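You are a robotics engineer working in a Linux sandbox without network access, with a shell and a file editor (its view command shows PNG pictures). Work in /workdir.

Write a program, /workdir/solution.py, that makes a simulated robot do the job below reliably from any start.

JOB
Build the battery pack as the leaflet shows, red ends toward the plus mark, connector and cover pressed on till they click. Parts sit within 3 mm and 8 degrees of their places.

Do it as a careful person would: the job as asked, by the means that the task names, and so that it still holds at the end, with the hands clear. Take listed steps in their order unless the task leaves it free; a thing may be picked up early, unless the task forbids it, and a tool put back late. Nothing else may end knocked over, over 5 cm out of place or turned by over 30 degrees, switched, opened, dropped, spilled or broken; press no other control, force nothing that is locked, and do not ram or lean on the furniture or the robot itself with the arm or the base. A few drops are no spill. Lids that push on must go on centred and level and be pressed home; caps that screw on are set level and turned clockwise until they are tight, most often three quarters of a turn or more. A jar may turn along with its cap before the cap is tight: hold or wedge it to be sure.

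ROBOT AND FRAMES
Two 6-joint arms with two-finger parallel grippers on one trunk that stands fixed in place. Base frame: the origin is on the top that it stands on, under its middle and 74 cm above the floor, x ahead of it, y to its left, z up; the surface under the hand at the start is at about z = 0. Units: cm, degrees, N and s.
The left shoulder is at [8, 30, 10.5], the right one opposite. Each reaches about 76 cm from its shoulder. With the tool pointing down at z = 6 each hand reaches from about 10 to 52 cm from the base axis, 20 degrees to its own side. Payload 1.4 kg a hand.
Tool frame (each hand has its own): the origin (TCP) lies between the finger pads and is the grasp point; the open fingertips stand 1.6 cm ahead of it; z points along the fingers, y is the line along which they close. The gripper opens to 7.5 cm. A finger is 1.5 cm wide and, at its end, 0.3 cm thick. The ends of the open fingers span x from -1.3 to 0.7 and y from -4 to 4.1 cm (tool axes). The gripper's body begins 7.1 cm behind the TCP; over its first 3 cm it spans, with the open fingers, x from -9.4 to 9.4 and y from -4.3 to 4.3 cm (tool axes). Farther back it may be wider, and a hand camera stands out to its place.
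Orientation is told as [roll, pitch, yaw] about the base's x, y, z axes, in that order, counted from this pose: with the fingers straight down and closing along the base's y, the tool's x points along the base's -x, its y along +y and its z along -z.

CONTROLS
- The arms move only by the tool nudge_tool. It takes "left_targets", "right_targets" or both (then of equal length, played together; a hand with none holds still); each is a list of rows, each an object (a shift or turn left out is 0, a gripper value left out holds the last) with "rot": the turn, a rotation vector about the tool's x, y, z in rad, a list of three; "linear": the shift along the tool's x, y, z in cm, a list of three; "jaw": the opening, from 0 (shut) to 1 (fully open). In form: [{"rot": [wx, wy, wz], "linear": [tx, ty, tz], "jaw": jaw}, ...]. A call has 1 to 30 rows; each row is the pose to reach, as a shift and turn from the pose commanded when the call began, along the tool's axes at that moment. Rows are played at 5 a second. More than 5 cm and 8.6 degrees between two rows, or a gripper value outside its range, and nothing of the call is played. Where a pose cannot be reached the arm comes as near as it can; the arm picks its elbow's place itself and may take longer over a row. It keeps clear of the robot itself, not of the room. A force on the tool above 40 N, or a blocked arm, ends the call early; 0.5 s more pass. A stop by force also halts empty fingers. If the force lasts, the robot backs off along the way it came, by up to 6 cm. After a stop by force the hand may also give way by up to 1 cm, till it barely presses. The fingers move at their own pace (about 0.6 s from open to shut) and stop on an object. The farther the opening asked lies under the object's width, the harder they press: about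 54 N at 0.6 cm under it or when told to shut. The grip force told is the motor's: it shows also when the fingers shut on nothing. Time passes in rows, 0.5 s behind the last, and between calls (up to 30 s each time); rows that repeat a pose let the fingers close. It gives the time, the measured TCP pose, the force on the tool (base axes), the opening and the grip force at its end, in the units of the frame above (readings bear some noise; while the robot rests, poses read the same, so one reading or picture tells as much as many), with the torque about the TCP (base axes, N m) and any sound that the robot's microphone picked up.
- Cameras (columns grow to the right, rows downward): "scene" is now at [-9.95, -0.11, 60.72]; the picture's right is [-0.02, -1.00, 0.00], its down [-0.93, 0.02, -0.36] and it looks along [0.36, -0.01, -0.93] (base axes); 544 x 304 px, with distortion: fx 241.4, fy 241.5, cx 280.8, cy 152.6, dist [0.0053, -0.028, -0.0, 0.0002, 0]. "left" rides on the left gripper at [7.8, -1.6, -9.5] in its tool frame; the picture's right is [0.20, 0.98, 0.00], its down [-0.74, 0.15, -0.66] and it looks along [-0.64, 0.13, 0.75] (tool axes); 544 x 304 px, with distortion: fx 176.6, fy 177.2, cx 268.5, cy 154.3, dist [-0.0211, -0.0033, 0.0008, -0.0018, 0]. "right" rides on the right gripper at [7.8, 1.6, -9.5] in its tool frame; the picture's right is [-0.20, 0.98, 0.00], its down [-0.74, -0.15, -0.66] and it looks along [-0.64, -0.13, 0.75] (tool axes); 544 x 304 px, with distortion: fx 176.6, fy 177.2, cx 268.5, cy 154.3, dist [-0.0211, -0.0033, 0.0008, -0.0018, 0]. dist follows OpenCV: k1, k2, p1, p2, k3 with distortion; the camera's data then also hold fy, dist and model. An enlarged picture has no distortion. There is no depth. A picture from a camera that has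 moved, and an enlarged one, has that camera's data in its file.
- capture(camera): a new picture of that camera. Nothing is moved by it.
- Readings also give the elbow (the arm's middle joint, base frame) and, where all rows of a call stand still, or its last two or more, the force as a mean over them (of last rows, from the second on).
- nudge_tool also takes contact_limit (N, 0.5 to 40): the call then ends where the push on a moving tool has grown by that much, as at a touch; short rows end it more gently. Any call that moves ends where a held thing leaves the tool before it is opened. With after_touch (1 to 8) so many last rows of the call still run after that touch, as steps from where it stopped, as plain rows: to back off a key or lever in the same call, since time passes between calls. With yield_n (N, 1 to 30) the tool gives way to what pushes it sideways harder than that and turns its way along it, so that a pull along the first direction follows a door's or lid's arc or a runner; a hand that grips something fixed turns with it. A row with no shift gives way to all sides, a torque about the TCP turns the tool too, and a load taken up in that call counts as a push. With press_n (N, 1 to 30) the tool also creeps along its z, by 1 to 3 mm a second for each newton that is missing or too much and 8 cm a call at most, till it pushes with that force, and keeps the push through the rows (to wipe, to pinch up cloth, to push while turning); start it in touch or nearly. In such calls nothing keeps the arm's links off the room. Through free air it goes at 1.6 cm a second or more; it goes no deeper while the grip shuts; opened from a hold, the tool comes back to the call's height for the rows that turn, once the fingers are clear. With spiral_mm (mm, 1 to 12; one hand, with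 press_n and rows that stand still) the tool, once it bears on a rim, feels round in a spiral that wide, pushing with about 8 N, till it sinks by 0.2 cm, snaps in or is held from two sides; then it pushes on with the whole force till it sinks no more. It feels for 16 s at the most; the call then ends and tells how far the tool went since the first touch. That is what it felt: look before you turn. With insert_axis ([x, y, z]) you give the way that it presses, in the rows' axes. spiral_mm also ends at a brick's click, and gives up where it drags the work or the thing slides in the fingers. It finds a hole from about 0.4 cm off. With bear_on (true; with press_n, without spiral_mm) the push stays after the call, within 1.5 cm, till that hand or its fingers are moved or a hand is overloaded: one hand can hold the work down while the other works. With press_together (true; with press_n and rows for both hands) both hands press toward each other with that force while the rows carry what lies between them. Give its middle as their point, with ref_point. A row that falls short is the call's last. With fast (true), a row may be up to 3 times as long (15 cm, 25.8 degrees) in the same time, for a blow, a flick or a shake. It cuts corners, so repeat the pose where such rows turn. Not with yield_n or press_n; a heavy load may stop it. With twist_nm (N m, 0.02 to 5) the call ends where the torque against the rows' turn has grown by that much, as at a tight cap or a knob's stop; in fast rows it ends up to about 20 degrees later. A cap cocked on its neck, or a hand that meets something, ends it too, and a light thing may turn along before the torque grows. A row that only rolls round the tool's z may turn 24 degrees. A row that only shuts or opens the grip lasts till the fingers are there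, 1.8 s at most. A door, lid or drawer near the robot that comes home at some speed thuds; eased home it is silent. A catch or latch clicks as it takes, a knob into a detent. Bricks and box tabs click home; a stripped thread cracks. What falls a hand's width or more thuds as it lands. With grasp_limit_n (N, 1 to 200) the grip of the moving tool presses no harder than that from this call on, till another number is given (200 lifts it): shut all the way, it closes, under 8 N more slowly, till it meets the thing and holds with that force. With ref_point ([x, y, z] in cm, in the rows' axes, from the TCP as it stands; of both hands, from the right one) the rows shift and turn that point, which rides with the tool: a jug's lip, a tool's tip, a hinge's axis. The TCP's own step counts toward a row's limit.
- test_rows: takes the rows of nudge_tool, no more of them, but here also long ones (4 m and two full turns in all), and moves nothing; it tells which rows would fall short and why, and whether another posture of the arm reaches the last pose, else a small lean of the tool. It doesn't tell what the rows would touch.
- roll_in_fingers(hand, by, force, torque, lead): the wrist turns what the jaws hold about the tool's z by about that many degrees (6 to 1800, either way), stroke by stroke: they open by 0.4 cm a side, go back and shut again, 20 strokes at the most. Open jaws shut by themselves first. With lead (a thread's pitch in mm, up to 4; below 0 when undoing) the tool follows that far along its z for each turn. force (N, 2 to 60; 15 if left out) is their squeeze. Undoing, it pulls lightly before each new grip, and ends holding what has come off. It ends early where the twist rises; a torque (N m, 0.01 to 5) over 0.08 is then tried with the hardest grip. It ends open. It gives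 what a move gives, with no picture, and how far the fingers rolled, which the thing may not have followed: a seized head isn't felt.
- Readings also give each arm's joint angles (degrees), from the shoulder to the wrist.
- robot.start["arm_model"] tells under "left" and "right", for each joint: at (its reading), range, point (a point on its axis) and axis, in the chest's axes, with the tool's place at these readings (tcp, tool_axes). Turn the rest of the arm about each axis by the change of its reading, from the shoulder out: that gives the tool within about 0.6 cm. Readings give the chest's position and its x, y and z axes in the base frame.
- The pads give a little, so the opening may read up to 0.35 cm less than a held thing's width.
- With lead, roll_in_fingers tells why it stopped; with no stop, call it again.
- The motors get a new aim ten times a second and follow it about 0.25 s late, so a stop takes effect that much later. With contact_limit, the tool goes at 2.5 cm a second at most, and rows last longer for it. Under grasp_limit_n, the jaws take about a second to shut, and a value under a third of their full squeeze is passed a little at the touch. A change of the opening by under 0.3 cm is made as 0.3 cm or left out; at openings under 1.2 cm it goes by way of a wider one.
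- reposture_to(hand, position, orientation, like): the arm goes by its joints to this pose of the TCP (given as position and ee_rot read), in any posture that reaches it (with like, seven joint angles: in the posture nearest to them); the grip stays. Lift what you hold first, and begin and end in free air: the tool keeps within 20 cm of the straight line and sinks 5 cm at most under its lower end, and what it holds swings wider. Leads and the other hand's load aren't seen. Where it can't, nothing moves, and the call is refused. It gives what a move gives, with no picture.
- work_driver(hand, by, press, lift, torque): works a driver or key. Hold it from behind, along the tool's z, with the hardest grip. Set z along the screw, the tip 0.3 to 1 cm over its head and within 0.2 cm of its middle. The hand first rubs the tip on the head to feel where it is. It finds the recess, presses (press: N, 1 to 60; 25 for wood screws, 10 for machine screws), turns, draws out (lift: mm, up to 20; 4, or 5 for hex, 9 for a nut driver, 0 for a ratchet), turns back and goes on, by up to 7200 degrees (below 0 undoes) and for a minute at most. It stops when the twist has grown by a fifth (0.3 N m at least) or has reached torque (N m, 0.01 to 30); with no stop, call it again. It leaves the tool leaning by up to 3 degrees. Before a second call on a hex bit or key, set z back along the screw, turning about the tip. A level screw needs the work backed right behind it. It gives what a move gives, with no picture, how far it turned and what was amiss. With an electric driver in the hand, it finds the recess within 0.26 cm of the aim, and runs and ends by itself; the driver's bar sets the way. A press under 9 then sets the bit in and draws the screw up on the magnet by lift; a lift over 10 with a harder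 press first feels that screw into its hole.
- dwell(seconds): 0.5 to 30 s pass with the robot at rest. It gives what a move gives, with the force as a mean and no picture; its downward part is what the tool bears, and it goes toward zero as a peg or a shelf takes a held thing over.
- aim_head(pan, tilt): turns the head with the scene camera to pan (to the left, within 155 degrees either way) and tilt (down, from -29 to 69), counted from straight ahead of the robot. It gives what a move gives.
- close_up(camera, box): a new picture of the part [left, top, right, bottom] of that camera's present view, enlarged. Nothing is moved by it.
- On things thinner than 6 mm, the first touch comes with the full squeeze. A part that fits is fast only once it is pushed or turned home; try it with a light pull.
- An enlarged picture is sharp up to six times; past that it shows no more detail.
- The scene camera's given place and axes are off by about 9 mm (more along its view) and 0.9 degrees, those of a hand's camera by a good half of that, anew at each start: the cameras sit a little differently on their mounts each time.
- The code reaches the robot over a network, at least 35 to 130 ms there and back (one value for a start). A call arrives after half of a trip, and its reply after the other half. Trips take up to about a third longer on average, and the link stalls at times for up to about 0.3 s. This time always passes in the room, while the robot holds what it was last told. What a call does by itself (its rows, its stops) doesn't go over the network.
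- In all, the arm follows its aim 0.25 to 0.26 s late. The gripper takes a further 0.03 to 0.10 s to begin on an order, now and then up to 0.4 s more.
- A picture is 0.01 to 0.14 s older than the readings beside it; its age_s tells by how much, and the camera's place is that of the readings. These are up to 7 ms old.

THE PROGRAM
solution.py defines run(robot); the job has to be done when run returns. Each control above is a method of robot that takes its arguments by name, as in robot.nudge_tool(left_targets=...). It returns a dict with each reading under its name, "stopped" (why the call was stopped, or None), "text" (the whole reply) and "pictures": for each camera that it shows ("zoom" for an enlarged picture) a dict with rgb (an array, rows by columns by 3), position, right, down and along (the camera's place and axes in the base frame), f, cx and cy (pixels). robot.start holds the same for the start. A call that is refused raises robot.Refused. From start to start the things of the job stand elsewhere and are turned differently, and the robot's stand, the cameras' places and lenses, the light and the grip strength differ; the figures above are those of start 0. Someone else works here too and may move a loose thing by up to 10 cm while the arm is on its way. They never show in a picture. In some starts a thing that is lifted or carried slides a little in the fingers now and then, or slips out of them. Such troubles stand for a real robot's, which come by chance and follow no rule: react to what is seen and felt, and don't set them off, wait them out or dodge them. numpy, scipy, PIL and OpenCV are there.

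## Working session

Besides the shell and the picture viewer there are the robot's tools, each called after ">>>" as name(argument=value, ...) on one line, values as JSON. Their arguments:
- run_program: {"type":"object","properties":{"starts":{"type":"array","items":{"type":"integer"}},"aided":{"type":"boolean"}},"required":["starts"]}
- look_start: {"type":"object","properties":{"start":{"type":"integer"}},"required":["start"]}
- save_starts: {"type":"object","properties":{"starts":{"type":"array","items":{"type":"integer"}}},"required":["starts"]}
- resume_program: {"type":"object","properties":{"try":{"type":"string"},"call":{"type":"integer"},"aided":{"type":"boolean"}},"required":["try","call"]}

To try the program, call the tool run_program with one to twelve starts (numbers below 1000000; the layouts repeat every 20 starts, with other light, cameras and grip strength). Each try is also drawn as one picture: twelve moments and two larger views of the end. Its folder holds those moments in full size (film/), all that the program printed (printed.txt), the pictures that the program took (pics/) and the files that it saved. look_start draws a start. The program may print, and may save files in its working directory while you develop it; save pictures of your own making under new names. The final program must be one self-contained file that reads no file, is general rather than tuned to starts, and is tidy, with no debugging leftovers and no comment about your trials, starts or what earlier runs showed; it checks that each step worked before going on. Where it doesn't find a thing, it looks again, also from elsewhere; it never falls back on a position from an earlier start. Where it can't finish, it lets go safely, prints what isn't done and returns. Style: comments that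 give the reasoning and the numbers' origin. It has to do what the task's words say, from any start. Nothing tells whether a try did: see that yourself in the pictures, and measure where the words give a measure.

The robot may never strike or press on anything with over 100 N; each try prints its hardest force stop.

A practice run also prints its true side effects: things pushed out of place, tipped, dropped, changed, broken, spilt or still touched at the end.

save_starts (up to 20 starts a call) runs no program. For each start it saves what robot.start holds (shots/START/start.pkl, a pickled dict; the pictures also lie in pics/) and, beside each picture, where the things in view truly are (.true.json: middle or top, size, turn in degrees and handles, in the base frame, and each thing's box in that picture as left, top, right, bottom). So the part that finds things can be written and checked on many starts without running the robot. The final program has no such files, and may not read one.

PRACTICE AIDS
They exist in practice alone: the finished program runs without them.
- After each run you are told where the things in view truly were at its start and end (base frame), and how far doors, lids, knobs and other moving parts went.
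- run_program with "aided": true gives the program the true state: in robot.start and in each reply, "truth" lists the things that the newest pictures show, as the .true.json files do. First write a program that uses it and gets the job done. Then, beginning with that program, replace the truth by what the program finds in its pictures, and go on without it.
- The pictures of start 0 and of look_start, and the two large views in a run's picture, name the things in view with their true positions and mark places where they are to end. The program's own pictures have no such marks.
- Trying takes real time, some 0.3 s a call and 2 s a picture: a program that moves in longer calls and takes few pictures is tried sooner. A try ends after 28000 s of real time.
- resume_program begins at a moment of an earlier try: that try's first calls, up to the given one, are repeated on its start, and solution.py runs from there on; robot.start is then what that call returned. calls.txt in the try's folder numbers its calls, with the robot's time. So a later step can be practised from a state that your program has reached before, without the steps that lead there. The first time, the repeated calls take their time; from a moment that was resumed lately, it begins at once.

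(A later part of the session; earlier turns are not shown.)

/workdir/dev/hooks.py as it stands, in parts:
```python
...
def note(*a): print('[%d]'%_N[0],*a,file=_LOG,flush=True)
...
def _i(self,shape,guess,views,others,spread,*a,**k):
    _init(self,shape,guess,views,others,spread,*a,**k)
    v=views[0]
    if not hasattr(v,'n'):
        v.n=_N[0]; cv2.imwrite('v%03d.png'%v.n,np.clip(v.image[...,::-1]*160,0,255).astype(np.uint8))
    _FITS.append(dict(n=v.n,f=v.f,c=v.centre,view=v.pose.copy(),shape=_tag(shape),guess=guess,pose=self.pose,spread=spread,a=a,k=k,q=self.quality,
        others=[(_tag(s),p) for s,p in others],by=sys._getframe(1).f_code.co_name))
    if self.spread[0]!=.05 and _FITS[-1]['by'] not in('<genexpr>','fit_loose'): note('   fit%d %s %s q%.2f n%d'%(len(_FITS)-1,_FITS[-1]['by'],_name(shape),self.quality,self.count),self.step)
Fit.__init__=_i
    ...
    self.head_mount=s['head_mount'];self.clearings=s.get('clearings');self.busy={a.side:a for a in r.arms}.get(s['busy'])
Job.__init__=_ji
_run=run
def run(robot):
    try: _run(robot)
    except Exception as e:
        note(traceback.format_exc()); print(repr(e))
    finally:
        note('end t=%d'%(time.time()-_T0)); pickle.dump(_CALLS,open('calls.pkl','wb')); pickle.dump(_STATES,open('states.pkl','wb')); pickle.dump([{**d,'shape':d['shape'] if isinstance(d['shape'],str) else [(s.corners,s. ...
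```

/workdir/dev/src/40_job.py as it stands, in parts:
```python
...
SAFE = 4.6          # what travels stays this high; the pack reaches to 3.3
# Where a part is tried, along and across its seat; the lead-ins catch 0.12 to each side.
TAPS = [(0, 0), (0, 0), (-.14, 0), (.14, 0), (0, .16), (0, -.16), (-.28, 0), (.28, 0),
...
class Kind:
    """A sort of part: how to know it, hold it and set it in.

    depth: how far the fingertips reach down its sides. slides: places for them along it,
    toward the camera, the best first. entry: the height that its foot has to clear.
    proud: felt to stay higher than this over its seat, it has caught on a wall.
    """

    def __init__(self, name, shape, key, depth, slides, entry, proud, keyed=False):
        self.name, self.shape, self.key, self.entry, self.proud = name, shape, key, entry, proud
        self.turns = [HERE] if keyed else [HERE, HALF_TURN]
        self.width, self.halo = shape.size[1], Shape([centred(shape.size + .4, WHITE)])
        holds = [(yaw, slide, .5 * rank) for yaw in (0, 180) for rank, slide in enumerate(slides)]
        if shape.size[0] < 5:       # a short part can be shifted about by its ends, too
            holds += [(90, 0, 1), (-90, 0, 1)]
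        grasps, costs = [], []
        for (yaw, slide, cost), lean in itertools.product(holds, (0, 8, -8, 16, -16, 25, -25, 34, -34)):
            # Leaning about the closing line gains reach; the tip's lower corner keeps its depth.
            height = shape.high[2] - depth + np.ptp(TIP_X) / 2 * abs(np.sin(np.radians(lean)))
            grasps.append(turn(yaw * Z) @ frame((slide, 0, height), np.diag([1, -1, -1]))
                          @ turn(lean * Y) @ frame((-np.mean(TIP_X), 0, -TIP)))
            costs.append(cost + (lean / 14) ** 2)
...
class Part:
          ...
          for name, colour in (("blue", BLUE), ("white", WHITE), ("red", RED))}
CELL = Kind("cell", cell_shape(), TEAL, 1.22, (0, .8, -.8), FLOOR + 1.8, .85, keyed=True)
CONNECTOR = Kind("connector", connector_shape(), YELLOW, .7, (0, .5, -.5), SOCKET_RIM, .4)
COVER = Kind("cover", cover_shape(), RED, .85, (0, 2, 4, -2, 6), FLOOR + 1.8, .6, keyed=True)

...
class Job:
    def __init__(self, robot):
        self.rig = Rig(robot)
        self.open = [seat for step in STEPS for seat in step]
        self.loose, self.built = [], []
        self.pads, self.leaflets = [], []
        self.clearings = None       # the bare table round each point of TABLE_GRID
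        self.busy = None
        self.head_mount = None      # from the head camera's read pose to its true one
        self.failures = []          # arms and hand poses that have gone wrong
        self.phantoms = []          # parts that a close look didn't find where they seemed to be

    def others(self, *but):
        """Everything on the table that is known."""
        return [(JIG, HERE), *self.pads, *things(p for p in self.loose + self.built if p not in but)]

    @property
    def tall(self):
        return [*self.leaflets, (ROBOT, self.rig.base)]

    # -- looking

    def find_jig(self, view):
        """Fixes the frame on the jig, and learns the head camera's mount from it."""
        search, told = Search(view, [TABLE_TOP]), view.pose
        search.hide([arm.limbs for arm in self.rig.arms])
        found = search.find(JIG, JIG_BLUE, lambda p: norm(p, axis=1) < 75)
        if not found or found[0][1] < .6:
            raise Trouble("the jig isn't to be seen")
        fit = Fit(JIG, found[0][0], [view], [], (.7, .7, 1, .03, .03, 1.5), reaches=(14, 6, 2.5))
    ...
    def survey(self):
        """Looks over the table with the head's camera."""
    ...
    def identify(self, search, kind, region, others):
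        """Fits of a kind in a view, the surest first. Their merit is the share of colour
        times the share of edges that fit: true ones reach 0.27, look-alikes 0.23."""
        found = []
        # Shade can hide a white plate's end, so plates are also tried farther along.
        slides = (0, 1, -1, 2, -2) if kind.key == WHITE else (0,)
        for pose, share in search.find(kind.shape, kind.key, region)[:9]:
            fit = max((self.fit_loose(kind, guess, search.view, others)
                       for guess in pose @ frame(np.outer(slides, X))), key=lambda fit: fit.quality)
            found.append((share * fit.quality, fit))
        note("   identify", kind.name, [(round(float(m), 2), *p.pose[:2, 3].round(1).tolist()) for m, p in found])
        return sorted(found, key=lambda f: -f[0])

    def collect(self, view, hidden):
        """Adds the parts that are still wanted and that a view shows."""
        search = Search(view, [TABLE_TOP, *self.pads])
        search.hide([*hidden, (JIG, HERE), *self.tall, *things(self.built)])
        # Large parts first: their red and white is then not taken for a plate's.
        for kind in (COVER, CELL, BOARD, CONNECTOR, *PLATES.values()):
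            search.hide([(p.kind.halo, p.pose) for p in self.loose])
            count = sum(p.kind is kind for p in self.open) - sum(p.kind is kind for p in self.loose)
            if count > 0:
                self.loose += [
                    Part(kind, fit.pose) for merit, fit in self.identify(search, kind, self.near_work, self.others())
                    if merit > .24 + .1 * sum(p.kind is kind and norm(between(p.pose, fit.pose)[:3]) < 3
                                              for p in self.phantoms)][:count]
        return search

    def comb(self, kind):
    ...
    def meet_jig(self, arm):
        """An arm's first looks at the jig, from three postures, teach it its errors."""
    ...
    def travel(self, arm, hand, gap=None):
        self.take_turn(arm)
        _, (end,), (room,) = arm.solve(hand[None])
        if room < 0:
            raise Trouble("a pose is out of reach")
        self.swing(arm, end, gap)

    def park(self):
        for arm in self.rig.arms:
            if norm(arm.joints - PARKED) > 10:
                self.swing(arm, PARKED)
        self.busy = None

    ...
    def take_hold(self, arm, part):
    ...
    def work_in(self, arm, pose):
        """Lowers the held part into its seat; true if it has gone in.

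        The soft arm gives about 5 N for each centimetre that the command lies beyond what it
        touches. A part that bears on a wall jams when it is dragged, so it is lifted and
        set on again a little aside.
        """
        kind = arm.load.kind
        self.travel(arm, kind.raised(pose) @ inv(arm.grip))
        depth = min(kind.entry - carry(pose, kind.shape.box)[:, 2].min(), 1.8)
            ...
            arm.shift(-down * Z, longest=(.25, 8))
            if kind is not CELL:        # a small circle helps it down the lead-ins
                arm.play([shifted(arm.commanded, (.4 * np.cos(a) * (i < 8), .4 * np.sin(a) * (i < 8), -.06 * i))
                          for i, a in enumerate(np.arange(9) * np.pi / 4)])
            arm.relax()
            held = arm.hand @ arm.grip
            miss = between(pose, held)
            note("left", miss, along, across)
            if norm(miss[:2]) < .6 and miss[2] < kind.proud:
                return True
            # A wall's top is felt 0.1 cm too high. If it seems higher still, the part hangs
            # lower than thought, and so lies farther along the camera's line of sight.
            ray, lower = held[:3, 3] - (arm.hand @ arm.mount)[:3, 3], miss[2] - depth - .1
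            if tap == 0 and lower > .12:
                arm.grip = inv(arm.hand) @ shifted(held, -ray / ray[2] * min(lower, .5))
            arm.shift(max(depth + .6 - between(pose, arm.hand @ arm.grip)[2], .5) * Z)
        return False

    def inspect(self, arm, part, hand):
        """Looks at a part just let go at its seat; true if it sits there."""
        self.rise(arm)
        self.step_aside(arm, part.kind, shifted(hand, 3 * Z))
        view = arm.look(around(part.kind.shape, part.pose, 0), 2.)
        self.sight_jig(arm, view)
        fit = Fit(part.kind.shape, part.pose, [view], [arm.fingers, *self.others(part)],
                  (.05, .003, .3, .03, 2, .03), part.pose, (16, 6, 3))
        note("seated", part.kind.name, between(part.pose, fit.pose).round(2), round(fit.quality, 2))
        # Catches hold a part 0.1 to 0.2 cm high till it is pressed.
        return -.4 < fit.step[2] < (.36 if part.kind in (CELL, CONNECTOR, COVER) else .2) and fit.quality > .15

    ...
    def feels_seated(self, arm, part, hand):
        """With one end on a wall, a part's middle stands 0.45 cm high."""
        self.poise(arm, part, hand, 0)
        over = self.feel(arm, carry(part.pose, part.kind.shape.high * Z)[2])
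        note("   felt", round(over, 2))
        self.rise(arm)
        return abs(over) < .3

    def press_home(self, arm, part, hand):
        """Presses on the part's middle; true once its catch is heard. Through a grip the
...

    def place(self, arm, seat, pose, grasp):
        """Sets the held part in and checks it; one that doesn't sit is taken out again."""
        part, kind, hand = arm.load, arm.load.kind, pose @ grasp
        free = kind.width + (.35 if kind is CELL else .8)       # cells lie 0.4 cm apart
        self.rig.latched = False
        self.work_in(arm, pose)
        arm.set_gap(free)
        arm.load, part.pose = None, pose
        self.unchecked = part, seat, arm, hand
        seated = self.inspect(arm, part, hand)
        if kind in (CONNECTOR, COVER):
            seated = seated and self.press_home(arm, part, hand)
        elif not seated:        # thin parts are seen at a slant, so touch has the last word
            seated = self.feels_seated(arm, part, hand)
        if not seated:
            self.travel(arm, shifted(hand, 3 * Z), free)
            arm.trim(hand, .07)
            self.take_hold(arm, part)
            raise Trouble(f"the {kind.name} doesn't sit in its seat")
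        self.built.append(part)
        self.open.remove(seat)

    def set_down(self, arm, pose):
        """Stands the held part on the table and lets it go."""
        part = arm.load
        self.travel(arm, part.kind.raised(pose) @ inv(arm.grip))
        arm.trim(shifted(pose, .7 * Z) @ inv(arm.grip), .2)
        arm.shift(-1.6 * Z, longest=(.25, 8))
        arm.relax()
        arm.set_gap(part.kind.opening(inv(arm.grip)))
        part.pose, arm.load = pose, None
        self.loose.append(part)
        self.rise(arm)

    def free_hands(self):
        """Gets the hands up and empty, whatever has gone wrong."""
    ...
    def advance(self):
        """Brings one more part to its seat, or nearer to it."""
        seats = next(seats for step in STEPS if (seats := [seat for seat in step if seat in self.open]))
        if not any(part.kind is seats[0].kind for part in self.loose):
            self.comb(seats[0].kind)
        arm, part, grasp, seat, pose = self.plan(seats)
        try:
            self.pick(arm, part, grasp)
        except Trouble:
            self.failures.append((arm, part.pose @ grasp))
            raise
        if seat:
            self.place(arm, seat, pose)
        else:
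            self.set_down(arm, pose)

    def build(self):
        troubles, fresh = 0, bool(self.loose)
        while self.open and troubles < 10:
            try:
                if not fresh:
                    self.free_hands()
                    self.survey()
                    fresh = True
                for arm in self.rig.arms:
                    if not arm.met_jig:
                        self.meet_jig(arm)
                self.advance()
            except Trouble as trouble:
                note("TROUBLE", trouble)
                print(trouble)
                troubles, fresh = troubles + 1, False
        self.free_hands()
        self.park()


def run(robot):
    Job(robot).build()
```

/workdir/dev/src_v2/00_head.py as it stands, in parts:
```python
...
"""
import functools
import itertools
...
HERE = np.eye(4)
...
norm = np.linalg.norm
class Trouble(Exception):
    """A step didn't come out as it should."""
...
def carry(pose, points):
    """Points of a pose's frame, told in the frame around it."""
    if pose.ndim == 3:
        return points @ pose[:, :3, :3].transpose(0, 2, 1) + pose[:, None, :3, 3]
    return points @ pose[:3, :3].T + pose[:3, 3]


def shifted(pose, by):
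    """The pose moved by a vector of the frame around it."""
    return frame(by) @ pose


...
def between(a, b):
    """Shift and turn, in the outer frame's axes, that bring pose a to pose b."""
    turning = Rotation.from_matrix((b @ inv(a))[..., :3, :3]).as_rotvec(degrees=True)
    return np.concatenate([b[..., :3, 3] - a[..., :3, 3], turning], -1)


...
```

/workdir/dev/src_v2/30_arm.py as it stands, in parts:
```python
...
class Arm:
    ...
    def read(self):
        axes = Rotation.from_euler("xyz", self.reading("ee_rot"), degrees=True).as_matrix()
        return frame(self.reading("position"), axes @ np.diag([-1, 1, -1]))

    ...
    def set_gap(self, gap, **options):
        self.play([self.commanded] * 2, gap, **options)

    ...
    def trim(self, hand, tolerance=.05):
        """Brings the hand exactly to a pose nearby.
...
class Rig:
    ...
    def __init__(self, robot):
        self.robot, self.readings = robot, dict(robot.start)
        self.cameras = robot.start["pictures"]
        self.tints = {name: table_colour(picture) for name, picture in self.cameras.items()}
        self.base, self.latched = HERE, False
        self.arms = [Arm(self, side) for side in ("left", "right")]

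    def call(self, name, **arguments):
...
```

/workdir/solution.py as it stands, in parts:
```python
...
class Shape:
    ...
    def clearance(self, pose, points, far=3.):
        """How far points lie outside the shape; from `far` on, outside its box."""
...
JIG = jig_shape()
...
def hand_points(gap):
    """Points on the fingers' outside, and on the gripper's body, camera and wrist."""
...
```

```bash
cd /workdir; python3 - <<'E'
import re
p='dev/src/40_job.py';s=open(p).read()
def rep(a,b,cnt=1):
    global s
    assert s.count(a)>=1,a
    s=s.replace(a,b) if cnt==0 else s.replace(a,b,cnt)
def block(start,end,new):
    global s
    i=s.index(start);j=s.index(end,i) if end else len(s);s=s[:i]+new+s[j:]
block('    def place(','    def set_down(','''    def place(self, arm, seat, pose, grasp):
        part = arm.load
        self.rig.latched = False
        self.work_in(arm, pose)
        arm.set_gap(part.kind.release)
        part.pose, arm.load = pose, None
        self.built.append(part)
        self.unchecked = arm, seat, pose @ grasp

    def check(self, arm, seat, hand):
        """Makes sure of the part that was set in last. If it doesn't sit, it is taken out."""
        part, kind = self.built[-1], seat.kind
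        seated = self.looks_seated(arm, part, hand)
        if kind.has_catch:
            seated = seated and self.press_home(arm, part, hand)
        elif not seated:        # thin parts are seen at a slant, so touch has the last word
            seated = self.feels_seated(arm, part, hand)
        if seated:
            self.open.remove(seat)
            self.unchecked = None
            return
        self.travel(arm, shifted(hand, 3 * Z), kind.release)
        arm.trim(hand, .07)
        self.unchecked = None
        self.take_hold(arm, self.built.pop())
        raise Trouble(f"the {kind.name} doesn't sit in its seat")

''')
rep('def inspect(self, arm, part, hand):\n        """Looks at a part just let go at its seat; true if it sits there."""\n','def looks_seated(self, arm, part, hand):\n')
rep('''(.36 if part.kind in (CELL, CONNECTOR, COVER) else .2) and fit.quality > .15''','''(.36 if part.kind.has_catch else .2) and fit.quality > .15''')
rep('"""Lowers the held part into its seat; true if it has gone in.','"""Lowers the held part into its seat.')
rep('''miss[2] < kind.proud:
                return True''','''miss[2] < kind.proud:
                return''')
rep('''.5) * Z)
        return False
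''','''.5) * Z)
        raise Trouble(f"the {kind.name} doesn't go into its seat")
''')
rep('self.place(arm, seat, pose)','self.place(arm, seat, pose, grasp)')
rep('''    proud: felt to stay higher than this over its seat, it has caught on a wall.
    """

    def __init__(self, name, shape, key, depth, slides, entry, proud, keyed=False):
        self.name, self.shape, self.key, self.entry, self.proud = name, shape, key, entry, proud
''','''    proud: felt to stay higher than this over its seat, it has caught on a wall.
    room: how much wider than the part the fingers may open at the seat.
    """

    def __init__(self, name, shape, key, depth, slides, entry, proud, room=.8, keyed=False,
                 has_catch=False):
        self.name, self.shape, self.key, self.entry, self.proud = name, shape, key, entry, proud
        self.release, self.has_catch = shape.size[1] + room, has_catch
''')
rep('FLOOR + 1.8, .85, keyed=True)','FLOOR + 1.8, .85, room=.35, keyed=True)')
rep('SOCKET_RIM, .4)','SOCKET_RIM, .4,\n                 has_catch=True)')
rep('FLOOR + 1.8, .6, keyed=True)','FLOOR + 1.8, .6, keyed=True,\n             has_catch=True)')
rep('''        self.loose, self.built = [], []
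''','''        self.loose, self.built = [], []
        self.unchecked = None       # arm, seat and hand pose of a part just set in
''')
rep('''                self.loose += [
                    Part(kind, fit.pose) for merit, fit in self.identify(search, kind, self.near_work, self.others())
                    if merit > .24 + .1 * sum(p.kind is kind and norm(between(p.pose, fit.pose)[:3]) < 3
                                              for p in self.phantoms)][:count]
        return search
''','''                found = self.identify(search, kind, self.near_work, self.others())
                self.loose += [Part(kind, fit.pose) for merit, fit in found
                               if self.credible(kind, fit.pose, merit)][:count]
        return search

    def credible(self, kind, pose, merit):
        """True parts reach a merit of 0.27, look-alikes 0.23. More is asked where a close
        look has found nothing before, and nothing can stand inside the jig."""
        doubts = sum(p.kind is kind and norm(between(p.pose, pose)[:3]) < 3 for p in self.phantoms)
        return merit > .24 + .1 * doubts and JIG.clearance(HERE, carry(pose, kind.shape.box)).min() > -.3
''')
rep('''times the share of edges that fit: true ones reach 0.27, look-alikes 0.23."""''','''times the share of edges that fit."""''')
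block('    def build(',None,'''    def build(self):
        """After any trouble the hands are freed and the table is looked over anew."""
        for _ in range(TROUBLES):
            try:
                self.free_hands()
                self.survey()
                for arm in self.rig.arms:
                    if not arm.met_jig:
                        self.meet_jig(arm)
                while self.open:
                    if not self.unchecked:
                        self.advance()
                    if self.unchecked:
                        self.check(*self.unchecked)
                return
            except self.rig.mishaps as mishap:
                note("TROUBLE", mishap)
                print(f"Trouble: {mishap}.")

    def withdraw(self):
        """Lets go of what is still held and takes the hands clear."""
        for _ in range(3):
            with contextlib.suppress(*self.rig.mishaps):
                self.free_hands()
                self.park()
                return
        print("Not done: the hands aren't clear.")


def run(robot):
    job = Job(robot)
    try:
        job.build()
    finally:
        job.withdraw()
    if job.open:
        print("Not done:", ", ".join(seat.kind.name for seat in job.open))
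    else:
        print("The pack is built.")
''')
rep('''# Where a part is tried''','''TROUBLES = 10       # so many, and the job is given up
# Where a part is tried''')
open(p,'w').write(s)

p='dev/src/30_arm.py';s=open(p).read()
rep('''    @property
    def limbs(self):''','''    @property
    def tips(self):
        return carry(self.hand, hand_points(self.gap)[0])

    @property
    def limbs(self):''')
rep('''        self.base, self.latched = HERE, False
''','''        self.base, self.latched = HERE, False
        self.mishaps = Trouble, robot.Refused
''')
open(p,'w').write(s)
p='dev/src/00_head.py';s=open(p).read()
rep('import functools','import contextlib\nimport functools');open(p,'w').write(s)

p='dev/hooks.py';s=open(p).read()
rep("if self.spread[0]!=.05 and _FITS","if (self.spread[0]!=.05 or _FITS[-1]['by']!='anchor') and _FITS")
rep("not in('<genexpr>','fit_loose')","not in('<genexpr>','fit_loose','sight_load')")
rep("Job.__init__=_ji","""Job.__init__=_ji
_survey=Job.survey
def _sv(self):
    if _RESUME and not hasattr(self,'resumed'): self.resumed=True;return
    _survey(self)
Job.survey=_sv
_ALWAYS_FEEL=False
_ls=Job.looks_seated
def _l(self,arm,part,hand):
    r=_ls(self,arm,part,hand)
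    return r and not (_ALWAYS_FEEL and not part.kind.has_catch)
Job.looks_seated=_l""")
open(p,'w').write(s)
E
cat > mk.sh <<'E'
#!/bin/bash
cd /workdir; if [ "$1" = final ]; then cat dev/src/*.py | sed '/^ *note(/d' > solution.py; else cat dev/src/*.py dev/hooks.py $1 > solution.py; fi; python3 -m py_compile solution.py
E
cat res.sh; echo "_ALWAYS_FEEL=True" > /tmp/x.py; ./mk.sh /tmp/x.py; python3 -m pyflakes solution.py 2>/dev/null | head; grep -n "import contextlib" solution.py
```

```text
#!/bin/bash
cd /workdir; d=$1; echo "_RESUME=('$d',$2)" > /tmp/res.py; [ -n "$3" ] && cat $3 >> /tmp/res.py; ./mk.sh /tmp/res.py; echo $d
11:import contextlib
```

>>> run_program(starts=[40,41,42,43,45,46,48,52,55,56,57,59], aided=true)

```text
start 40: the program ran to its end; ended at 837 s after 598 calls; force stops 0; side effects: none; picture: runs/038_start40/film.png
truly, at the start (base frame, cm): battery cell middle [15.9, 22.5, 1.5], turned 90.0 degrees; battery cell middle [15.9, 17.9, 1.5], turned 90.0 degrees; battery cell middle [15.9, 13.3, 1.5], turned 90.0 degrees; battery cell middle [15.9, 8.7, 1.5], turned 90.0 degrees; battery cell middle [15.9, 4.1, 1.5], turned 90.0 degrees; battery cell middle [15.4, -2.8, 1.4], turned 92.0 degrees; blue contact plate middle [15.9, -16.9, 1.4], turned -90.0 degrees; white contact plate middle [15.9, -6.5, 1.4], turned -90.0 degrees; white contact plate middle [15.9, -22.1, 1.4], turned -90.0 degrees; red contact plate middle [15.9, -11.7, 1.4], turned -90.0 degrees; protection board middle [0.6, -16.3, 0.9], turned 78.0 degrees; battery connector middle [36.0, -4.7, 0.8], turned -18.0 degrees; battery cover middle [38.2, 11.1, 0.6], turned -87.0 degrees; lid hinge middle [28.9, 36.0, 1.4], turned 0.0 degrees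; lid hinge middle [28.9, 41.0, 1.4], turned 0.0 degrees; flat battery middle [37.4, 46.0, 1.3], turned -90.0 degrees
truly, at the end (base frame, cm): battery connector middle [28.3, -12.3, 2.0], turned -91.0 degrees; battery cover middle [28.3, 0.0, 2.8], turned -90.0 degrees; processor middle [21.4, 51.8, 1.0], turned 0.0 degrees; radio card middle [21.4, 45.0, 1.0], turned -90.0 degrees; speaker middle [28.9, 52.5, 1.4], turned -90.0 degrees; memory stick middle [14.6, 39.8, 1.0], turned -90.0 degrees; speaker middle [28.9, 47.3, 1.4], turned -90.0 degrees; port board middle [21.4, 38.5, 1.3], turned -90.0 degrees; lid hinge middle [28.9, 41.0, 1.4], turned 0.0 degrees; coin cell middle [21.4, 33.0, 1.0], turned -90.0 degrees; lid hinge middle [28.9, 36.0, 1.4], turned 0.0 degrees; flat battery middle [37.4, 46.0, 1.3], turned -90.0 degrees; leaflet middle [54.3, 74.0, 13.3], turned -90.0 degrees
The pack is built.

start 41: the program ran to its end; ended at 806 s after 536 calls; force stops 0; side effects: none; picture: runs/038_start41/film.png
truly, at the start (base frame, cm): battery cell middle [25.9, 22.5, 1.5], turned 90.0 degrees; battery cell middle [25.9, 17.9, 1.5], turned 90.0 degrees; battery cell middle [25.9, 13.3, 1.5], turned 90.0 degrees; battery cell middle [25.9, 8.7, 1.5], turned 90.0 degrees; battery cell middle [25.9, 4.1, 1.5], turned 90.0 degrees; battery cell middle [25.9, -0.5, 1.5], turned 90.0 degrees; blue contact plate middle [25.9, -16.9, 1.4], turned -90.0 degrees; white contact plate middle [25.9, -6.5, 1.4], turned -90.0 degrees; white contact plate middle [25.9, -22.1, 1.4], turned -90.0 degrees; red contact plate middle [25.9, -11.7, 1.4], turned -90.0 degrees; protection board middle [43.1, -19.0, 0.9], turned -109.0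 degrees; battery connector middle [43.5, 13.5, 0.8], turned -179.0 degrees; battery cover middle [50.0, 9.8, 0.6], turned -92.0 degrees; lid hinge middle [38.9, 36.0, 1.4], turned 0.0 degrees; coin cell middle [31.4, 33.0, 1.0], turned -90.0 degrees; lid hinge middle [38.9, 41.0, 1.4], turned 0.0 degrees
truly, at the end (base frame, cm): battery connector middle [38.3, -12.3, 2.0], turned 90.0 degrees; battery cover middle [38.3, 0.0, 2.8], turned -90.0 degrees; memory stick middle [24.6, 50.0, 1.0], turned -90.0 degrees; processor middle [31.4, 51.8, 1.0], turned 0.0 degrees; memory stick middle [24.6, 39.8, 1.0], turned -90.0 degrees; radio card middle [31.4, 45.0, 1.0], turned -90.0 degrees; port board middle [31.4, 38.5, 1.3], turned -90.0 degrees; speaker middle [38.9, 52.5, 1.4], turned -90.0 degrees; speaker middle [38.9, 47.3, 1.4], turned -90.0 degrees; coin cell middle [31.4, 33.0, 1.0], turned -90.0 degrees; lid hinge middle [38.9, 41.0, 1.4], turned 0.0 degrees; lid hinge middle [38.9, 36.0, 1.4], turned 0.0 degrees; flat battery middle [47.4, 46.0, 1.3], turned -90.0 degrees
The pack is built.

start 42: the program ran to its end; ended at 783 s after 519 calls; force stops 0; side effects: none; picture: runs/038_start42/film.png
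truly, at the start (base frame, cm): battery cell middle [25.9, 27.5, 1.5], turned 90.0 degrees; battery cell middle [25.9, 22.9, 1.5], turned 90.0 degrees; battery cell middle [25.9, 18.3, 1.5], turned 90.0 degrees; battery cell middle [25.9, 13.7, 1.5], turned 90.0 degrees; battery cell middle [25.9, 9.1, 1.5], turned 90.0 degrees; battery cell middle [26.2, 2.2, 1.4], turned 90.0 degrees; blue contact plate middle [25.9, -11.9, 1.4], turned -90.0 degrees; white contact plate middle [25.9, -1.5, 1.4], turned -90.0 degrees; white contact plate middle [25.9, -17.1, 1.4], turned -90.0 degrees; red contact plate middle [25.9, -6.7, 1.4], turned -90.0 degrees; protection board middle [37.7, -15.1, 0.9], turned 0.0 degrees; battery connector middle [51.6, -5.5, 0.8], turned -139.0 degrees; battery cover middle [48.5, 14.1, 0.6], turned -82.0 degrees; lid hinge middle [38.9, 41.0, 1.4], turned 0.0 degrees; coin cell middle [31.4, 38.0, 1.0], turned -90.0 degrees; port board middle [31.4, 43.5, 1.3], turned -90.0 degrees
truly, at the end (base frame, cm): battery connector middle [38.3, -7.3, 2.0], turned 90.0 degrees; battery cover middle [38.3, 5.0, 2.8], turned -90.0 degrees; memory stick middle [24.6, 55.0, 1.0], turned -90.0 degrees; memory stick middle [24.6, 44.8, 1.0], turned -90.0 degrees; radio card middle [31.4, 50.0, 1.0], turned -90.0 degrees; processor middle [31.4, 56.8, 1.0], turned 0.0 degrees; port board middle [31.4, 43.5, 1.3], turned -90.0 degrees; coin cell middle [31.4, 38.0, 1.0], turned -90.0 degrees; speaker middle [38.9, 52.3, 1.4], turned -90.0 degrees; speaker middle [38.9, 57.5, 1.4], turned -90.0 degrees; lid hinge middle [38.9, 46.0, 1.4], turned 0.0 degrees; lid hinge middle [38.9, 41.0, 1.4], turned 0.0 degrees; flat battery middle [47.4, 51.0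, 1.3], turned -90.0 degrees
The pack is built.

start 43: the program ran to its end; ended at 757 s after 551 calls; force stops 0; side effects: none; picture: runs/038_start43/film.png
truly, at the start (base frame, cm): battery cell middle [25.9, 22.5, 1.5], turned 90.0 degrees; battery cell middle [25.9, 17.9, 1.5], turned 90.0 degrees; battery cell middle [25.9, 13.3, 1.5], turned 90.0 degrees; battery cell middle [25.9, 8.7, 1.5], turned 90.0 degrees; battery cell middle [25.9, 4.1, 1.5], turned 90.0 degrees; battery cell middle [25.9, -0.5, 1.5], turned 90.0 degrees; blue contact plate middle [25.9, -16.9, 1.4], turned -90.0 degrees; white contact plate middle [25.9, -6.5, 1.4], turned -90.0 degrees; white contact plate middle [25.9, -22.1, 1.4], turned -90.0 degrees; red contact plate middle [25.9, -11.7, 1.4], turned -90.0 degrees; protection board middle [36.6, -27.7, 0.9], turned -44.0 degrees; battery connector middle [35.3, -18.3, 0.8], turned 131.0 degrees; battery cover middle [47.6, 3.3, 0.6], turned -91.0 degrees; lid hinge middle [38.9, 36.0, 1.4], turned 0.0 degrees; coin cell middle [31.4, 33.0, 1.0], turned -90.0 degrees; lid hinge middle [38.9, 41.0, 1.4], turned 0.0 degrees
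truly, at the end (base frame, cm): battery connector middle [38.3, -12.3, 2.0], turned 90.0 degrees; battery cover middle [38.3, 0.0, 2.8], turned -90.0 degrees; memory stick middle [24.6, 50.0, 1.0], turned -90.0 degrees; memory stick middle [24.6, 39.8, 1.0], turned -90.0 degrees; processor middle [31.4, 51.8, 1.0], turned 0.0 degrees; radio card middle [31.4, 45.0, 1.0], turned -90.0 degrees; port board middle [31.4, 38.5, 1.3], turned -90.0 degrees; speaker middle [38.9, 52.5, 1.4], turned -90.0 degrees; speaker middle [38.9, 47.3, 1.4], turned -90.0 degrees; coin cell middle [31.4, 33.0, 1.0], turned -90.0 degrees; lid hinge middle [38.9, 41.0, 1.4], turned 0.0 degrees; lid hinge middle [38.9, 36.0, 1.4], turned 0.0 degrees; flat battery middle [47.4, 46.0, 1.3], turned -90.0 degrees
The pack is built.

start 45: the program ran to its end; ended at 746 s after 516 calls; force stops 0; side effects: none; picture: runs/038_start45/film.png
truly, at the start (base frame, cm): battery cell middle [25.9, 27.5, 1.5], turned 90.0 degrees; battery cell middle [25.9, 22.9, 1.5], turned 90.0 degrees; battery cell middle [25.9, 18.3, 1.5], turned 90.0 degrees; battery cell middle [25.9, 13.7, 1.5], turned 90.0 degrees; battery cell middle [25.9, 9.1, 1.5], turned 90.0 degrees; battery cell middle [25.5, 4.5, 1.5], turned 90.0 degrees; blue contact plate middle [25.9, -11.9, 1.4], turned -90.0 degrees; white contact plate middle [25.9, -1.5, 1.4], turned -90.0 degrees; white contact plate middle [25.9, -17.1, 1.4], turned -90.0 degrees; red contact plate middle [25.9, -6.7, 1.4], turned -90.0 degrees; protection board middle [42.7, -18.4, 0.9], turned 102.0 degrees; battery connector middle [35.9, -18.4, 0.8], turned -87.0 degrees; battery cover middle [47.6, 18.2, 0.6],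 turned -85.0 degrees; lid hinge middle [38.9, 41.0, 1.4], turned 0.0 degrees; coin cell middle [31.4, 38.0, 1.0], turned -90.0 degrees; port board middle [31.4, 43.5, 1.3], turned -90.0 degrees
truly, at the end (base frame, cm): battery connector middle [38.3, -7.3, 2.0], turned -90.0 degrees; battery cover middle [38.3, 5.0, 2.8], turned -90.0 degrees; memory stick middle [24.6, 55.0, 1.0], turned -90.0 degrees; memory stick middle [24.6, 44.8, 1.0], turned -90.0 degrees; radio card middle [31.4, 50.0, 1.0], turned -90.0 degrees; processor middle [31.4, 56.8, 1.0], turned 0.0 degrees; port board middle [31.4, 43.5, 1.3], turned -90.0 degrees; coin cell middle [31.4, 38.0, 1.0], turned -90.0 degrees; speaker middle [38.9, 52.3, 1.4], turned -90.0 degrees; lid hinge middle [38.9, 46.0, 1.4], turned 0.0 degrees; speaker middle [38.9, 57.5, 1.4], turned -90.0 degrees; lid hinge middle [38.9, 41.0, 1.4], turned 0.0 degrees; flat battery middle [47.4, 51.0, 1.3], turned -90.0 degrees
The pack is built.

start 46: the program ran to its end; ended at 545 s after 330 calls; force stops 0; side effects: none; picture: runs/038_start46/film.png
truly, at the start (base frame, cm): battery cell middle [25.9, 27.5, 1.5], turned 90.0 degrees; battery cell middle [25.9, 22.9, 1.5], turned 90.0 degrees; battery cell middle [25.9, 18.3, 1.5], turned 90.0 degrees; battery cell middle [25.9, 13.7, 1.5], turned 90.0 degrees; battery cell middle [25.9, 9.1, 1.5], turned 90.0 degrees; battery cell middle [25.9, 4.5, 1.5], turned 90.0 degrees; blue contact plate middle [25.9, -11.9, 1.4], turned -90.0 degrees; white contact plate middle [25.9, -1.5, 1.4], turned -90.0 degrees; white contact plate middle [25.9, -17.1, 1.4], turned -90.0 degrees; red contact plate middle [25.9, -6.7, 1.4],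 turned -90.0 degrees; protection board middle [42.8, -21.6, 0.9], turned -32.0 degrees; battery connector middle [32.9, -23.0, 0.8], turned -138.0 degrees; battery cover middle [47.7, 19.5, 0.6], turned -81.0 degrees; lid hinge middle [38.9, 41.0, 1.4], turned 0.0 degrees; coin cell middle [31.4, 38.0, 1.0], turned -90.0 degrees; port board middle [31.4, 43.5, 1.3], turned -90.0 degrees
truly, at the end (base frame, cm): battery cell middle [25.9, 27.5, 1.5], turned 90.0 degrees; battery cell middle [25.9, 22.9, 1.5], turned 90.0 degrees; battery cell middle [25.9, 18.3, 1.5], turned 90.0 degrees; battery cell middle [25.9, 13.7, 1.5], turned 90.0 degrees; battery cell middle [25.9, 9.1, 1.5], turned 90.0 degrees; battery cell middle [25.9, 4.5, 1.5], turned 90.0 degrees; blue contact plate middle [25.9, -11.9, 1.4], turned -90.0 degrees; white contact plate middle [25.9, -1.5, 1.4], turned -90.0 degrees; white contact plate middle [25.9, -17.1, 1.4], turned -90.0 degrees; red contact plate middle [25.9, -6.7, 1.4], turned -90.0 degrees; protection board middle [42.8, -21.6, 0.9], turned -32.0 degrees; battery connector middle [32.9, -23.0, 0.8], turned -138.0 degrees; battery cover middle [47.7, 19.5, 0.6], turned -81.0 degrees; memory stick middle [24.6, 55.0, 1.0], turned -90.0 degrees; memory stick middle [24.6, 44.8, 1.0], turned -90.0 degrees; radio card middle [31.4, 50.0, 1.0], turned -90.0 degrees
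Trouble: the board has been moved.
Trouble: the board has been moved.
Trouble: the board has been moved.
Trouble: the board has been moved.
Trouble: the board has been moved.
Trouble: the board has been moved.
Trouble: the board has been moved.
Trouble: the board has been moved.
Trouble: the board has been moved.
Trouble: the board has been moved.
Not done: board, blue plate, white plate, white plate, red plate, cell, cell, cell, cell, cell, cell, connector, cover

start 48: the program ran to its end; ended at 712 s after 542 calls; force stops 0; side effects: none; picture: runs/038_start48/film.png
truly, at the start (base frame, cm): battery cell middle [25.9, 12.5, 1.5], turned 90.0 degrees; battery cell middle [25.9, 7.9, 1.5], turned 90.0 degrees; battery cell middle [25.9, 3.3, 1.5], turned 90.0 degrees; battery cell middle [25.9, -1.3, 1.5], turned 90.0 degrees; battery cell middle [25.9, -5.9, 1.5], turned 90.0 degrees; battery cell middle [25.9, -10.5, 1.5], turned 90.0 degrees; blue contact plate middle [25.9, -26.9, 1.4], turned -90.0 degrees; white contact plate middle [25.9, -16.5, 1.4], turned -90.0 degrees; white contact plate middle [25.9, -32.1, 1.4], turned -90.0 degrees; red contact plate middle [25.9, -21.7, 1.4], turned -90.0 degrees; protection board middle [31.6, -39.7, 0.9], turned 166.0 degrees; battery connector middle [51.6, -22.3, 0.8], turned -7.0 degrees; battery cover middle [48.0, -5.2, 0.6], turned 82.0 degrees; lid hinge middle [38.9, 31.0, 1.4], turned 0.0 degrees; lid hinge middle [38.9, 26.0, 1.4], turned 0.0 degrees; speaker middle [38.9, 37.3, 1.4], turned -90.0 degrees
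truly, at the end (base frame, cm): battery connector middle [38.3, -22.3, 2.0], turned 90.0 degrees; battery cover middle [38.3, -10.0, 2.8], turned -90.0 degrees; memory stick middle [24.6, 40.0, 1.0], turned -90.0 degrees; processor middle [31.4, 41.8, 1.0], turned 0.0 degrees; radio card middle [31.4, 35.0, 1.0], turned -90.0 degrees; memory stick middle [24.6, 29.8, 1.0], turned -90.0 degrees; speaker middle [38.9, 42.5, 1.4], turned -90.0 degrees; speaker middle [38.9, 37.3, 1.4], turned -90.0 degrees; port board middle [31.4, 28.5, 1.3], turned -90.0 degrees; lid hinge middle [38.9, 31.0, 1.4], turned 0.0 degrees; coin cell middle [31.4, 23.0, 1.0], turned -90.0 degrees; lid hinge middle [38.9, 26.0, 1.4], turned 0.0 degrees; flat battery middle [47.4, 36.0, 1.3], turned -90.0 degrees
The pack is built.

start 52: the program ran to its end; ended at 925 s after 671 calls; force stops 0; side effects: none; picture: runs/038_start52/film.png
truly, at the start (base frame, cm): battery cell middle [20.9, 22.5, 1.5], turned 90.0 degrees; battery cell middle [20.9, 17.9, 1.5], turned 90.0 degrees; battery cell middle [20.9, 13.3, 1.5], turned 90.0 degrees; battery cell middle [20.8, 8.7, 1.5], turned 90.0 degrees; battery cell middle [20.9, 4.1, 1.5], turned 90.0 degrees; battery cell middle [20.9, -0.5, 1.5], turned 90.0 degrees; blue contact plate middle [20.9, -16.9, 1.4], turned -90.0 degrees; white contact plate middle [20.9, -6.5, 1.4], turned -90.0 degrees; white contact plate middle [20.9, -22.1, 1.4], turned -90.0 degrees; red contact plate middle [20.9, -11.7, 1.4], turned -90.0 degrees; protection board middle [33.4, -23.6, 0.9], turned 29.0 degrees; battery connector middle [8.2, 2.0, 0.8], turned 35.0 degrees; battery cover middle [43.9, 9.0, 0.6], turned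 -90.0 degrees; lid hinge middle [33.9, 36.0, 1.4], turned 0.0 degrees; lid hinge middle [33.9, 41.0, 1.4], turned 0.0 degrees; coin cell middle [26.4, 33.0, 1.0], turned -90.0 degrees
truly, at the end (base frame, cm): battery connector middle [33.3, -12.3, 2.0], turned -90.0 degrees; battery cover middle [33.3, 0.0, 2.8], turned -90.0 degrees; memory stick middle [19.6, 50.0, 1.0], turned -90.0 degrees; processor middle [26.4, 51.8, 1.0], turned 0.0 degrees; memory stick middle [19.6, 39.8, 1.0], turned -90.0 degrees; radio card middle [26.4, 45.0, 1.0], turned -90.0 degrees; port board middle [26.4, 38.5, 1.3], turned -90.0 degrees; speaker middle [33.9, 52.5, 1.4], turned -90.0 degrees; speaker middle [33.9, 47.3, 1.4], turned -90.0 degrees; lid hinge middle [33.9, 41.0, 1.4], turned 0.0 degrees; coin cell middle [26.4, 33.0, 1.0], turned -90.0 degrees; lid hinge middle [33.9, 36.0, 1.4], turned 0.0 degrees; flat battery middle [42.4, 46.0, 1.3], turned -90.0 degrees
Trouble: the cell doesn't go into its seat.
The pack is built.

start 55: the program ran to its end; ended at 774 s after 540 calls; force stops 0; side effects: none; picture: runs/038_start55/film.png
truly, at the start (base frame, cm): battery cell middle [25.9, 22.5, 1.5], turned 90.0 degrees; battery cell middle [25.9, 17.9, 1.5], turned 90.0 degrees; battery cell middle [25.9, 13.3, 1.5], turned 90.0 degrees; battery cell middle [25.9, 8.7, 1.5], turned 90.0 degrees; battery cell middle [25.9, 4.1, 1.5], turned 90.0 degrees; battery cell middle [25.9, -0.5, 1.5], turned 90.0 degrees; blue contact plate middle [25.9, -16.9, 1.4], turned -90.0 degrees; white contact plate middle [25.9, -6.5, 1.4], turned -90.0 degrees; white contact plate middle [25.9, -22.1, 1.4], turned -90.0 degrees; red contact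 plate middle [25.9, -11.7, 1.4], turned -90.0 degrees; protection board middle [39.0, -22.3, 0.9], turned -16.0 degrees; battery connector middle [51.3, -27.4, 0.8], turned -12.0 degrees; battery cover middle [48.5, 10.5, 0.6], turned -96.0 degrees; lid hinge middle [38.9, 36.0, 1.4], turned 0.0 degrees; coin cell middle [31.4, 33.0, 1.0], turned -90.0 degrees; lid hinge middle [38.9, 41.0, 1.4], turned 0.0 degrees
truly, at the end (base frame, cm): battery connector middle [38.3, -12.3, 2.0], turned 90.0 degrees; battery cover middle [38.3, 0.0, 2.8], turned -90.0 degrees; memory stick middle [24.6, 50.0, 1.0], turned -90.0 degrees; memory stick middle [24.6, 39.8, 1.0], turned -90.0 degrees; processor middle [31.4, 51.8, 1.0], turned 0.0 degrees; radio card middle [31.4, 45.0, 1.0], turned -90.0 degrees; port board middle [31.4, 38.5, 1.3], turned -90.0 degrees; speaker middle [38.9, 52.5, 1.4], turned -90.0 degrees; speaker middle [38.9, 47.3, 1.4], turned -90.0 degrees; coin cell middle [31.4, 33.0, 1.0], turned -90.0 degrees; lid hinge middle [38.9, 41.0, 1.4], turned 0.0 degrees; lid hinge middle [38.9, 36.0, 1.4], turned 0.0 degrees; flat battery middle [47.4, 46.0, 1.3], turned -90.0 degrees
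The pack is built.

start 56: the program ran to its end; ended at 756 s after 551 calls; force stops 0; side effects: none; picture: runs/038_start56/film.png
truly, at the start (base frame, cm): battery cell middle [25.9, 22.5, 1.5], turned 90.0 degrees; battery cell middle [25.9, 17.9, 1.5], turned 90.0 degrees; battery cell middle [25.6, 13.3, 1.5], turned 90.0 degrees; battery cell middle [25.9, 8.7, 1.5], turned 90.0 degrees; battery cell middle [25.9, 4.1, 1.5], turned 90.0 degrees; battery cell middle [26.0, -0.5, 1.5], turned 90.0 degrees; blue contact plate middle [25.9, -16.9, 1.4], turned -90.0 degrees; white contact plate middle [25.9, -6.5, 1.4], turned -90.0 degrees; white contact plate middle [25.9, -22.1, 1.4], turned -90.0 degrees; red contact plate middle [25.9, -11.7, 1.4], turned -90.0 degrees; protection board middle [45.2, -14.7, 1.2], turned -115.0 degrees; battery connector middle [34.3, -18.3, 0.8], turned -54.0 degrees; battery cover middle [47.6, 10.7, 0.6], turned -90.0 degrees; lid hinge middle [38.9, 36.0, 1.4], turned 0.0 degrees; coin cell middle [31.4, 33.0, 1.0], turned -90.0 degrees; lid hinge middle [38.9, 41.0, 1.4], turned 0.0 degrees
truly, at the end (base frame, cm): protection board middle [40.6, 0.0, 2.1], turned -90.0 degrees; battery connector middle [38.3, -12.3, 2.0], turned -90.0 degrees; battery cover middle [38.3, 0.0, 2.8], turned -90.0 degrees; memory stick middle [24.6, 50.0, 1.0], turned -90.0 degrees; memory stick middle [24.6, 39.8, 1.0], turned -90.0 degrees; processor middle [31.4, 51.8, 1.0], turned 0.0 degrees; radio card middle [31.4, 45.0, 1.0], turned -90.0 degrees; port board middle [31.4, 38.5, 1.3], turned -90.0 degrees; speaker middle [38.9, 52.5, 1.4], turned -90.0 degrees; speaker middle [38.9, 47.3,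 1.4], turned -90.0 degrees; coin cell middle [31.4, 33.0, 1.0], turned -90.0 degrees; lid hinge middle [38.9, 41.0, 1.4], turned 0.0 degrees; lid hinge middle [38.9, 36.0, 1.4], turned 0.0 degrees; flat battery middle [47.4, 46.0, 1.3], turned -90.0 degrees
The pack is built.

start 57: the program ran to its end; ended at 726 s after 515 calls; force stops 0; side effects: none; picture: runs/038_start57/film.png
truly, at the start (base frame, cm): battery cell middle [25.9, 22.5, 1.5], turned 90.0 degrees; battery cell middle [25.9, 17.9, 1.5], turned 90.0 degrees; battery cell middle [25.9, 13.3, 1.5], turned 90.0 degrees; battery cell middle [25.9, 8.7, 1.5], turned 90.0 degrees; battery cell middle [25.8, 4.1, 1.5], turned 90.0 degrees; battery cell middle [26.3, -2.8, 1.4], turned 92.0 degrees; blue contact plate middle [25.9, -16.9, 1.4], turned -90.0 degrees; white contact plate middle [25.9, -6.5, 1.4], turned -90.0 degrees; white contact plate middle [25.9, -22.1, 1.4], turned -90.0 degrees; red contact plate middle [25.9, -11.7, 1.4], turned -90.0 degrees; protection board middle [43.9, -25.7, 0.9], turned -87.0 degrees; battery connector middle [34.0, -18.7, 0.8], turned -13.0 degrees; battery cover middle [48.5, 13.1, 0.6], turned -88.0 degrees; lid hinge middle [38.9, 36.0, 1.4], turned 0.0 degrees; coin cell middle [31.4, 33.0, 1.0], turned -90.0 degrees; lid hinge middle [38.9, 41.0, 1.4], turned 0.0 degrees
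truly, at the end (base frame, cm): battery connector middle [38.3, -12.3, 2.0], turned -91.0 degrees; battery cover middle [38.3, 0.0, 2.8], turned -90.0 degrees; memory stick middle [24.6, 50.0, 1.0], turned -90.0 degrees; memory stick middle [24.6, 39.8, 1.0], turned -90.0 degrees; processor middle [31.4, 51.8, 1.0], turned 0.0 degrees; radio card middle [31.4, 45.0, 1.0], turned -90.0 degrees; port board middle [31.4, 38.5, 1.3], turned -90.0 degrees; speaker middle [38.9, 52.5, 1.4], turned -90.0 degrees; speaker middle [38.9, 47.3, 1.4], turned -90.0 degrees; coin cell middle [31.4, 33.0, 1.0], turned -90.0 degrees; lid hinge middle [38.9, 41.0, 1.4], turned 0.0 degrees; lid hinge middle [38.9, 36.0, 1.4], turned 0.0 degrees; flat battery middle [47.4, 46.0, 1.3], turned -90.0 degrees
The pack is built.

start 59: the program ran to its end; ended at 785 s after 586 calls; force stops 0; side effects: none; picture: runs/038_start59/film.png
truly, at the start (base frame, cm): battery cell middle [20.9, 17.5, 1.5], turned 90.0 degrees; battery cell middle [20.9, 12.9, 1.5], turned 90.0 degrees; battery cell middle [20.9, 8.3, 1.5], turned 90.0 degrees; battery cell middle [20.9, 3.7, 1.5], turned 90.0 degrees; battery cell middle [20.9, -0.9, 1.5], turned 90.0 degrees; battery cell middle [20.9, -5.5, 1.5], turned 90.0 degrees; blue contact plate middle [20.9, -21.9, 1.4], turned -90.0 degrees; white contact plate middle [20.9, -11.5, 1.4], turned -90.0 degrees; white contact plate middle [20.9, -27.1, 1.4], turned -90.0 degrees; red contact plate middle [20.9, -16.7, 1.4], turned -90.0 degrees; protection board middle [1.8, -13.0, 0.9], turned -32.0 degrees; battery connector middle [38.5, -33.7, 0.8], turned 22.0 degrees; battery cover middle [43.4, 17.9, 0.7],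 turned -94.0 degrees; lid hinge middle [33.9, 31.0, 1.4], turned 0.0 degrees; lid hinge middle [33.9, 36.0, 1.4], turned 0.0 degrees; flat battery middle [42.4, 41.0, 1.3], turned -90.0 degrees
truly, at the end (base frame, cm): battery connector middle [33.3, -17.3, 2.0], turned 90.0 degrees; battery cover middle [33.3, -5.0, 2.8], turned -90.0 degrees; memory stick middle [19.6, 45.0, 1.0], turned -90.0 degrees; processor middle [26.4, 46.8, 1.0], turned 0.0 degrees; radio card middle [26.4, 40.0, 1.0], turned -90.0 degrees; memory stick middle [19.6, 34.8, 1.0], turned -90.0 degrees; speaker middle [33.9, 47.5, 1.4], turned -90.0 degrees; speaker middle [33.9, 42.3, 1.4], turned -90.0 degrees; port board middle [26.4, 33.5, 1.3], turned -90.0 degrees; lid hinge middle [33.9, 36.0, 1.4], turned 0.0 degrees; coin cell middle [26.4, 28.0, 1.0], turned -90.0 degrees; lid hinge middle [33.9, 31.0, 1.4], turned 0.0 degrees; flat battery middle [42.4, 41.0, 1.3], turned -90.0 degrees
Trouble: the cover doesn't sit in its seat.
The pack is built.
```

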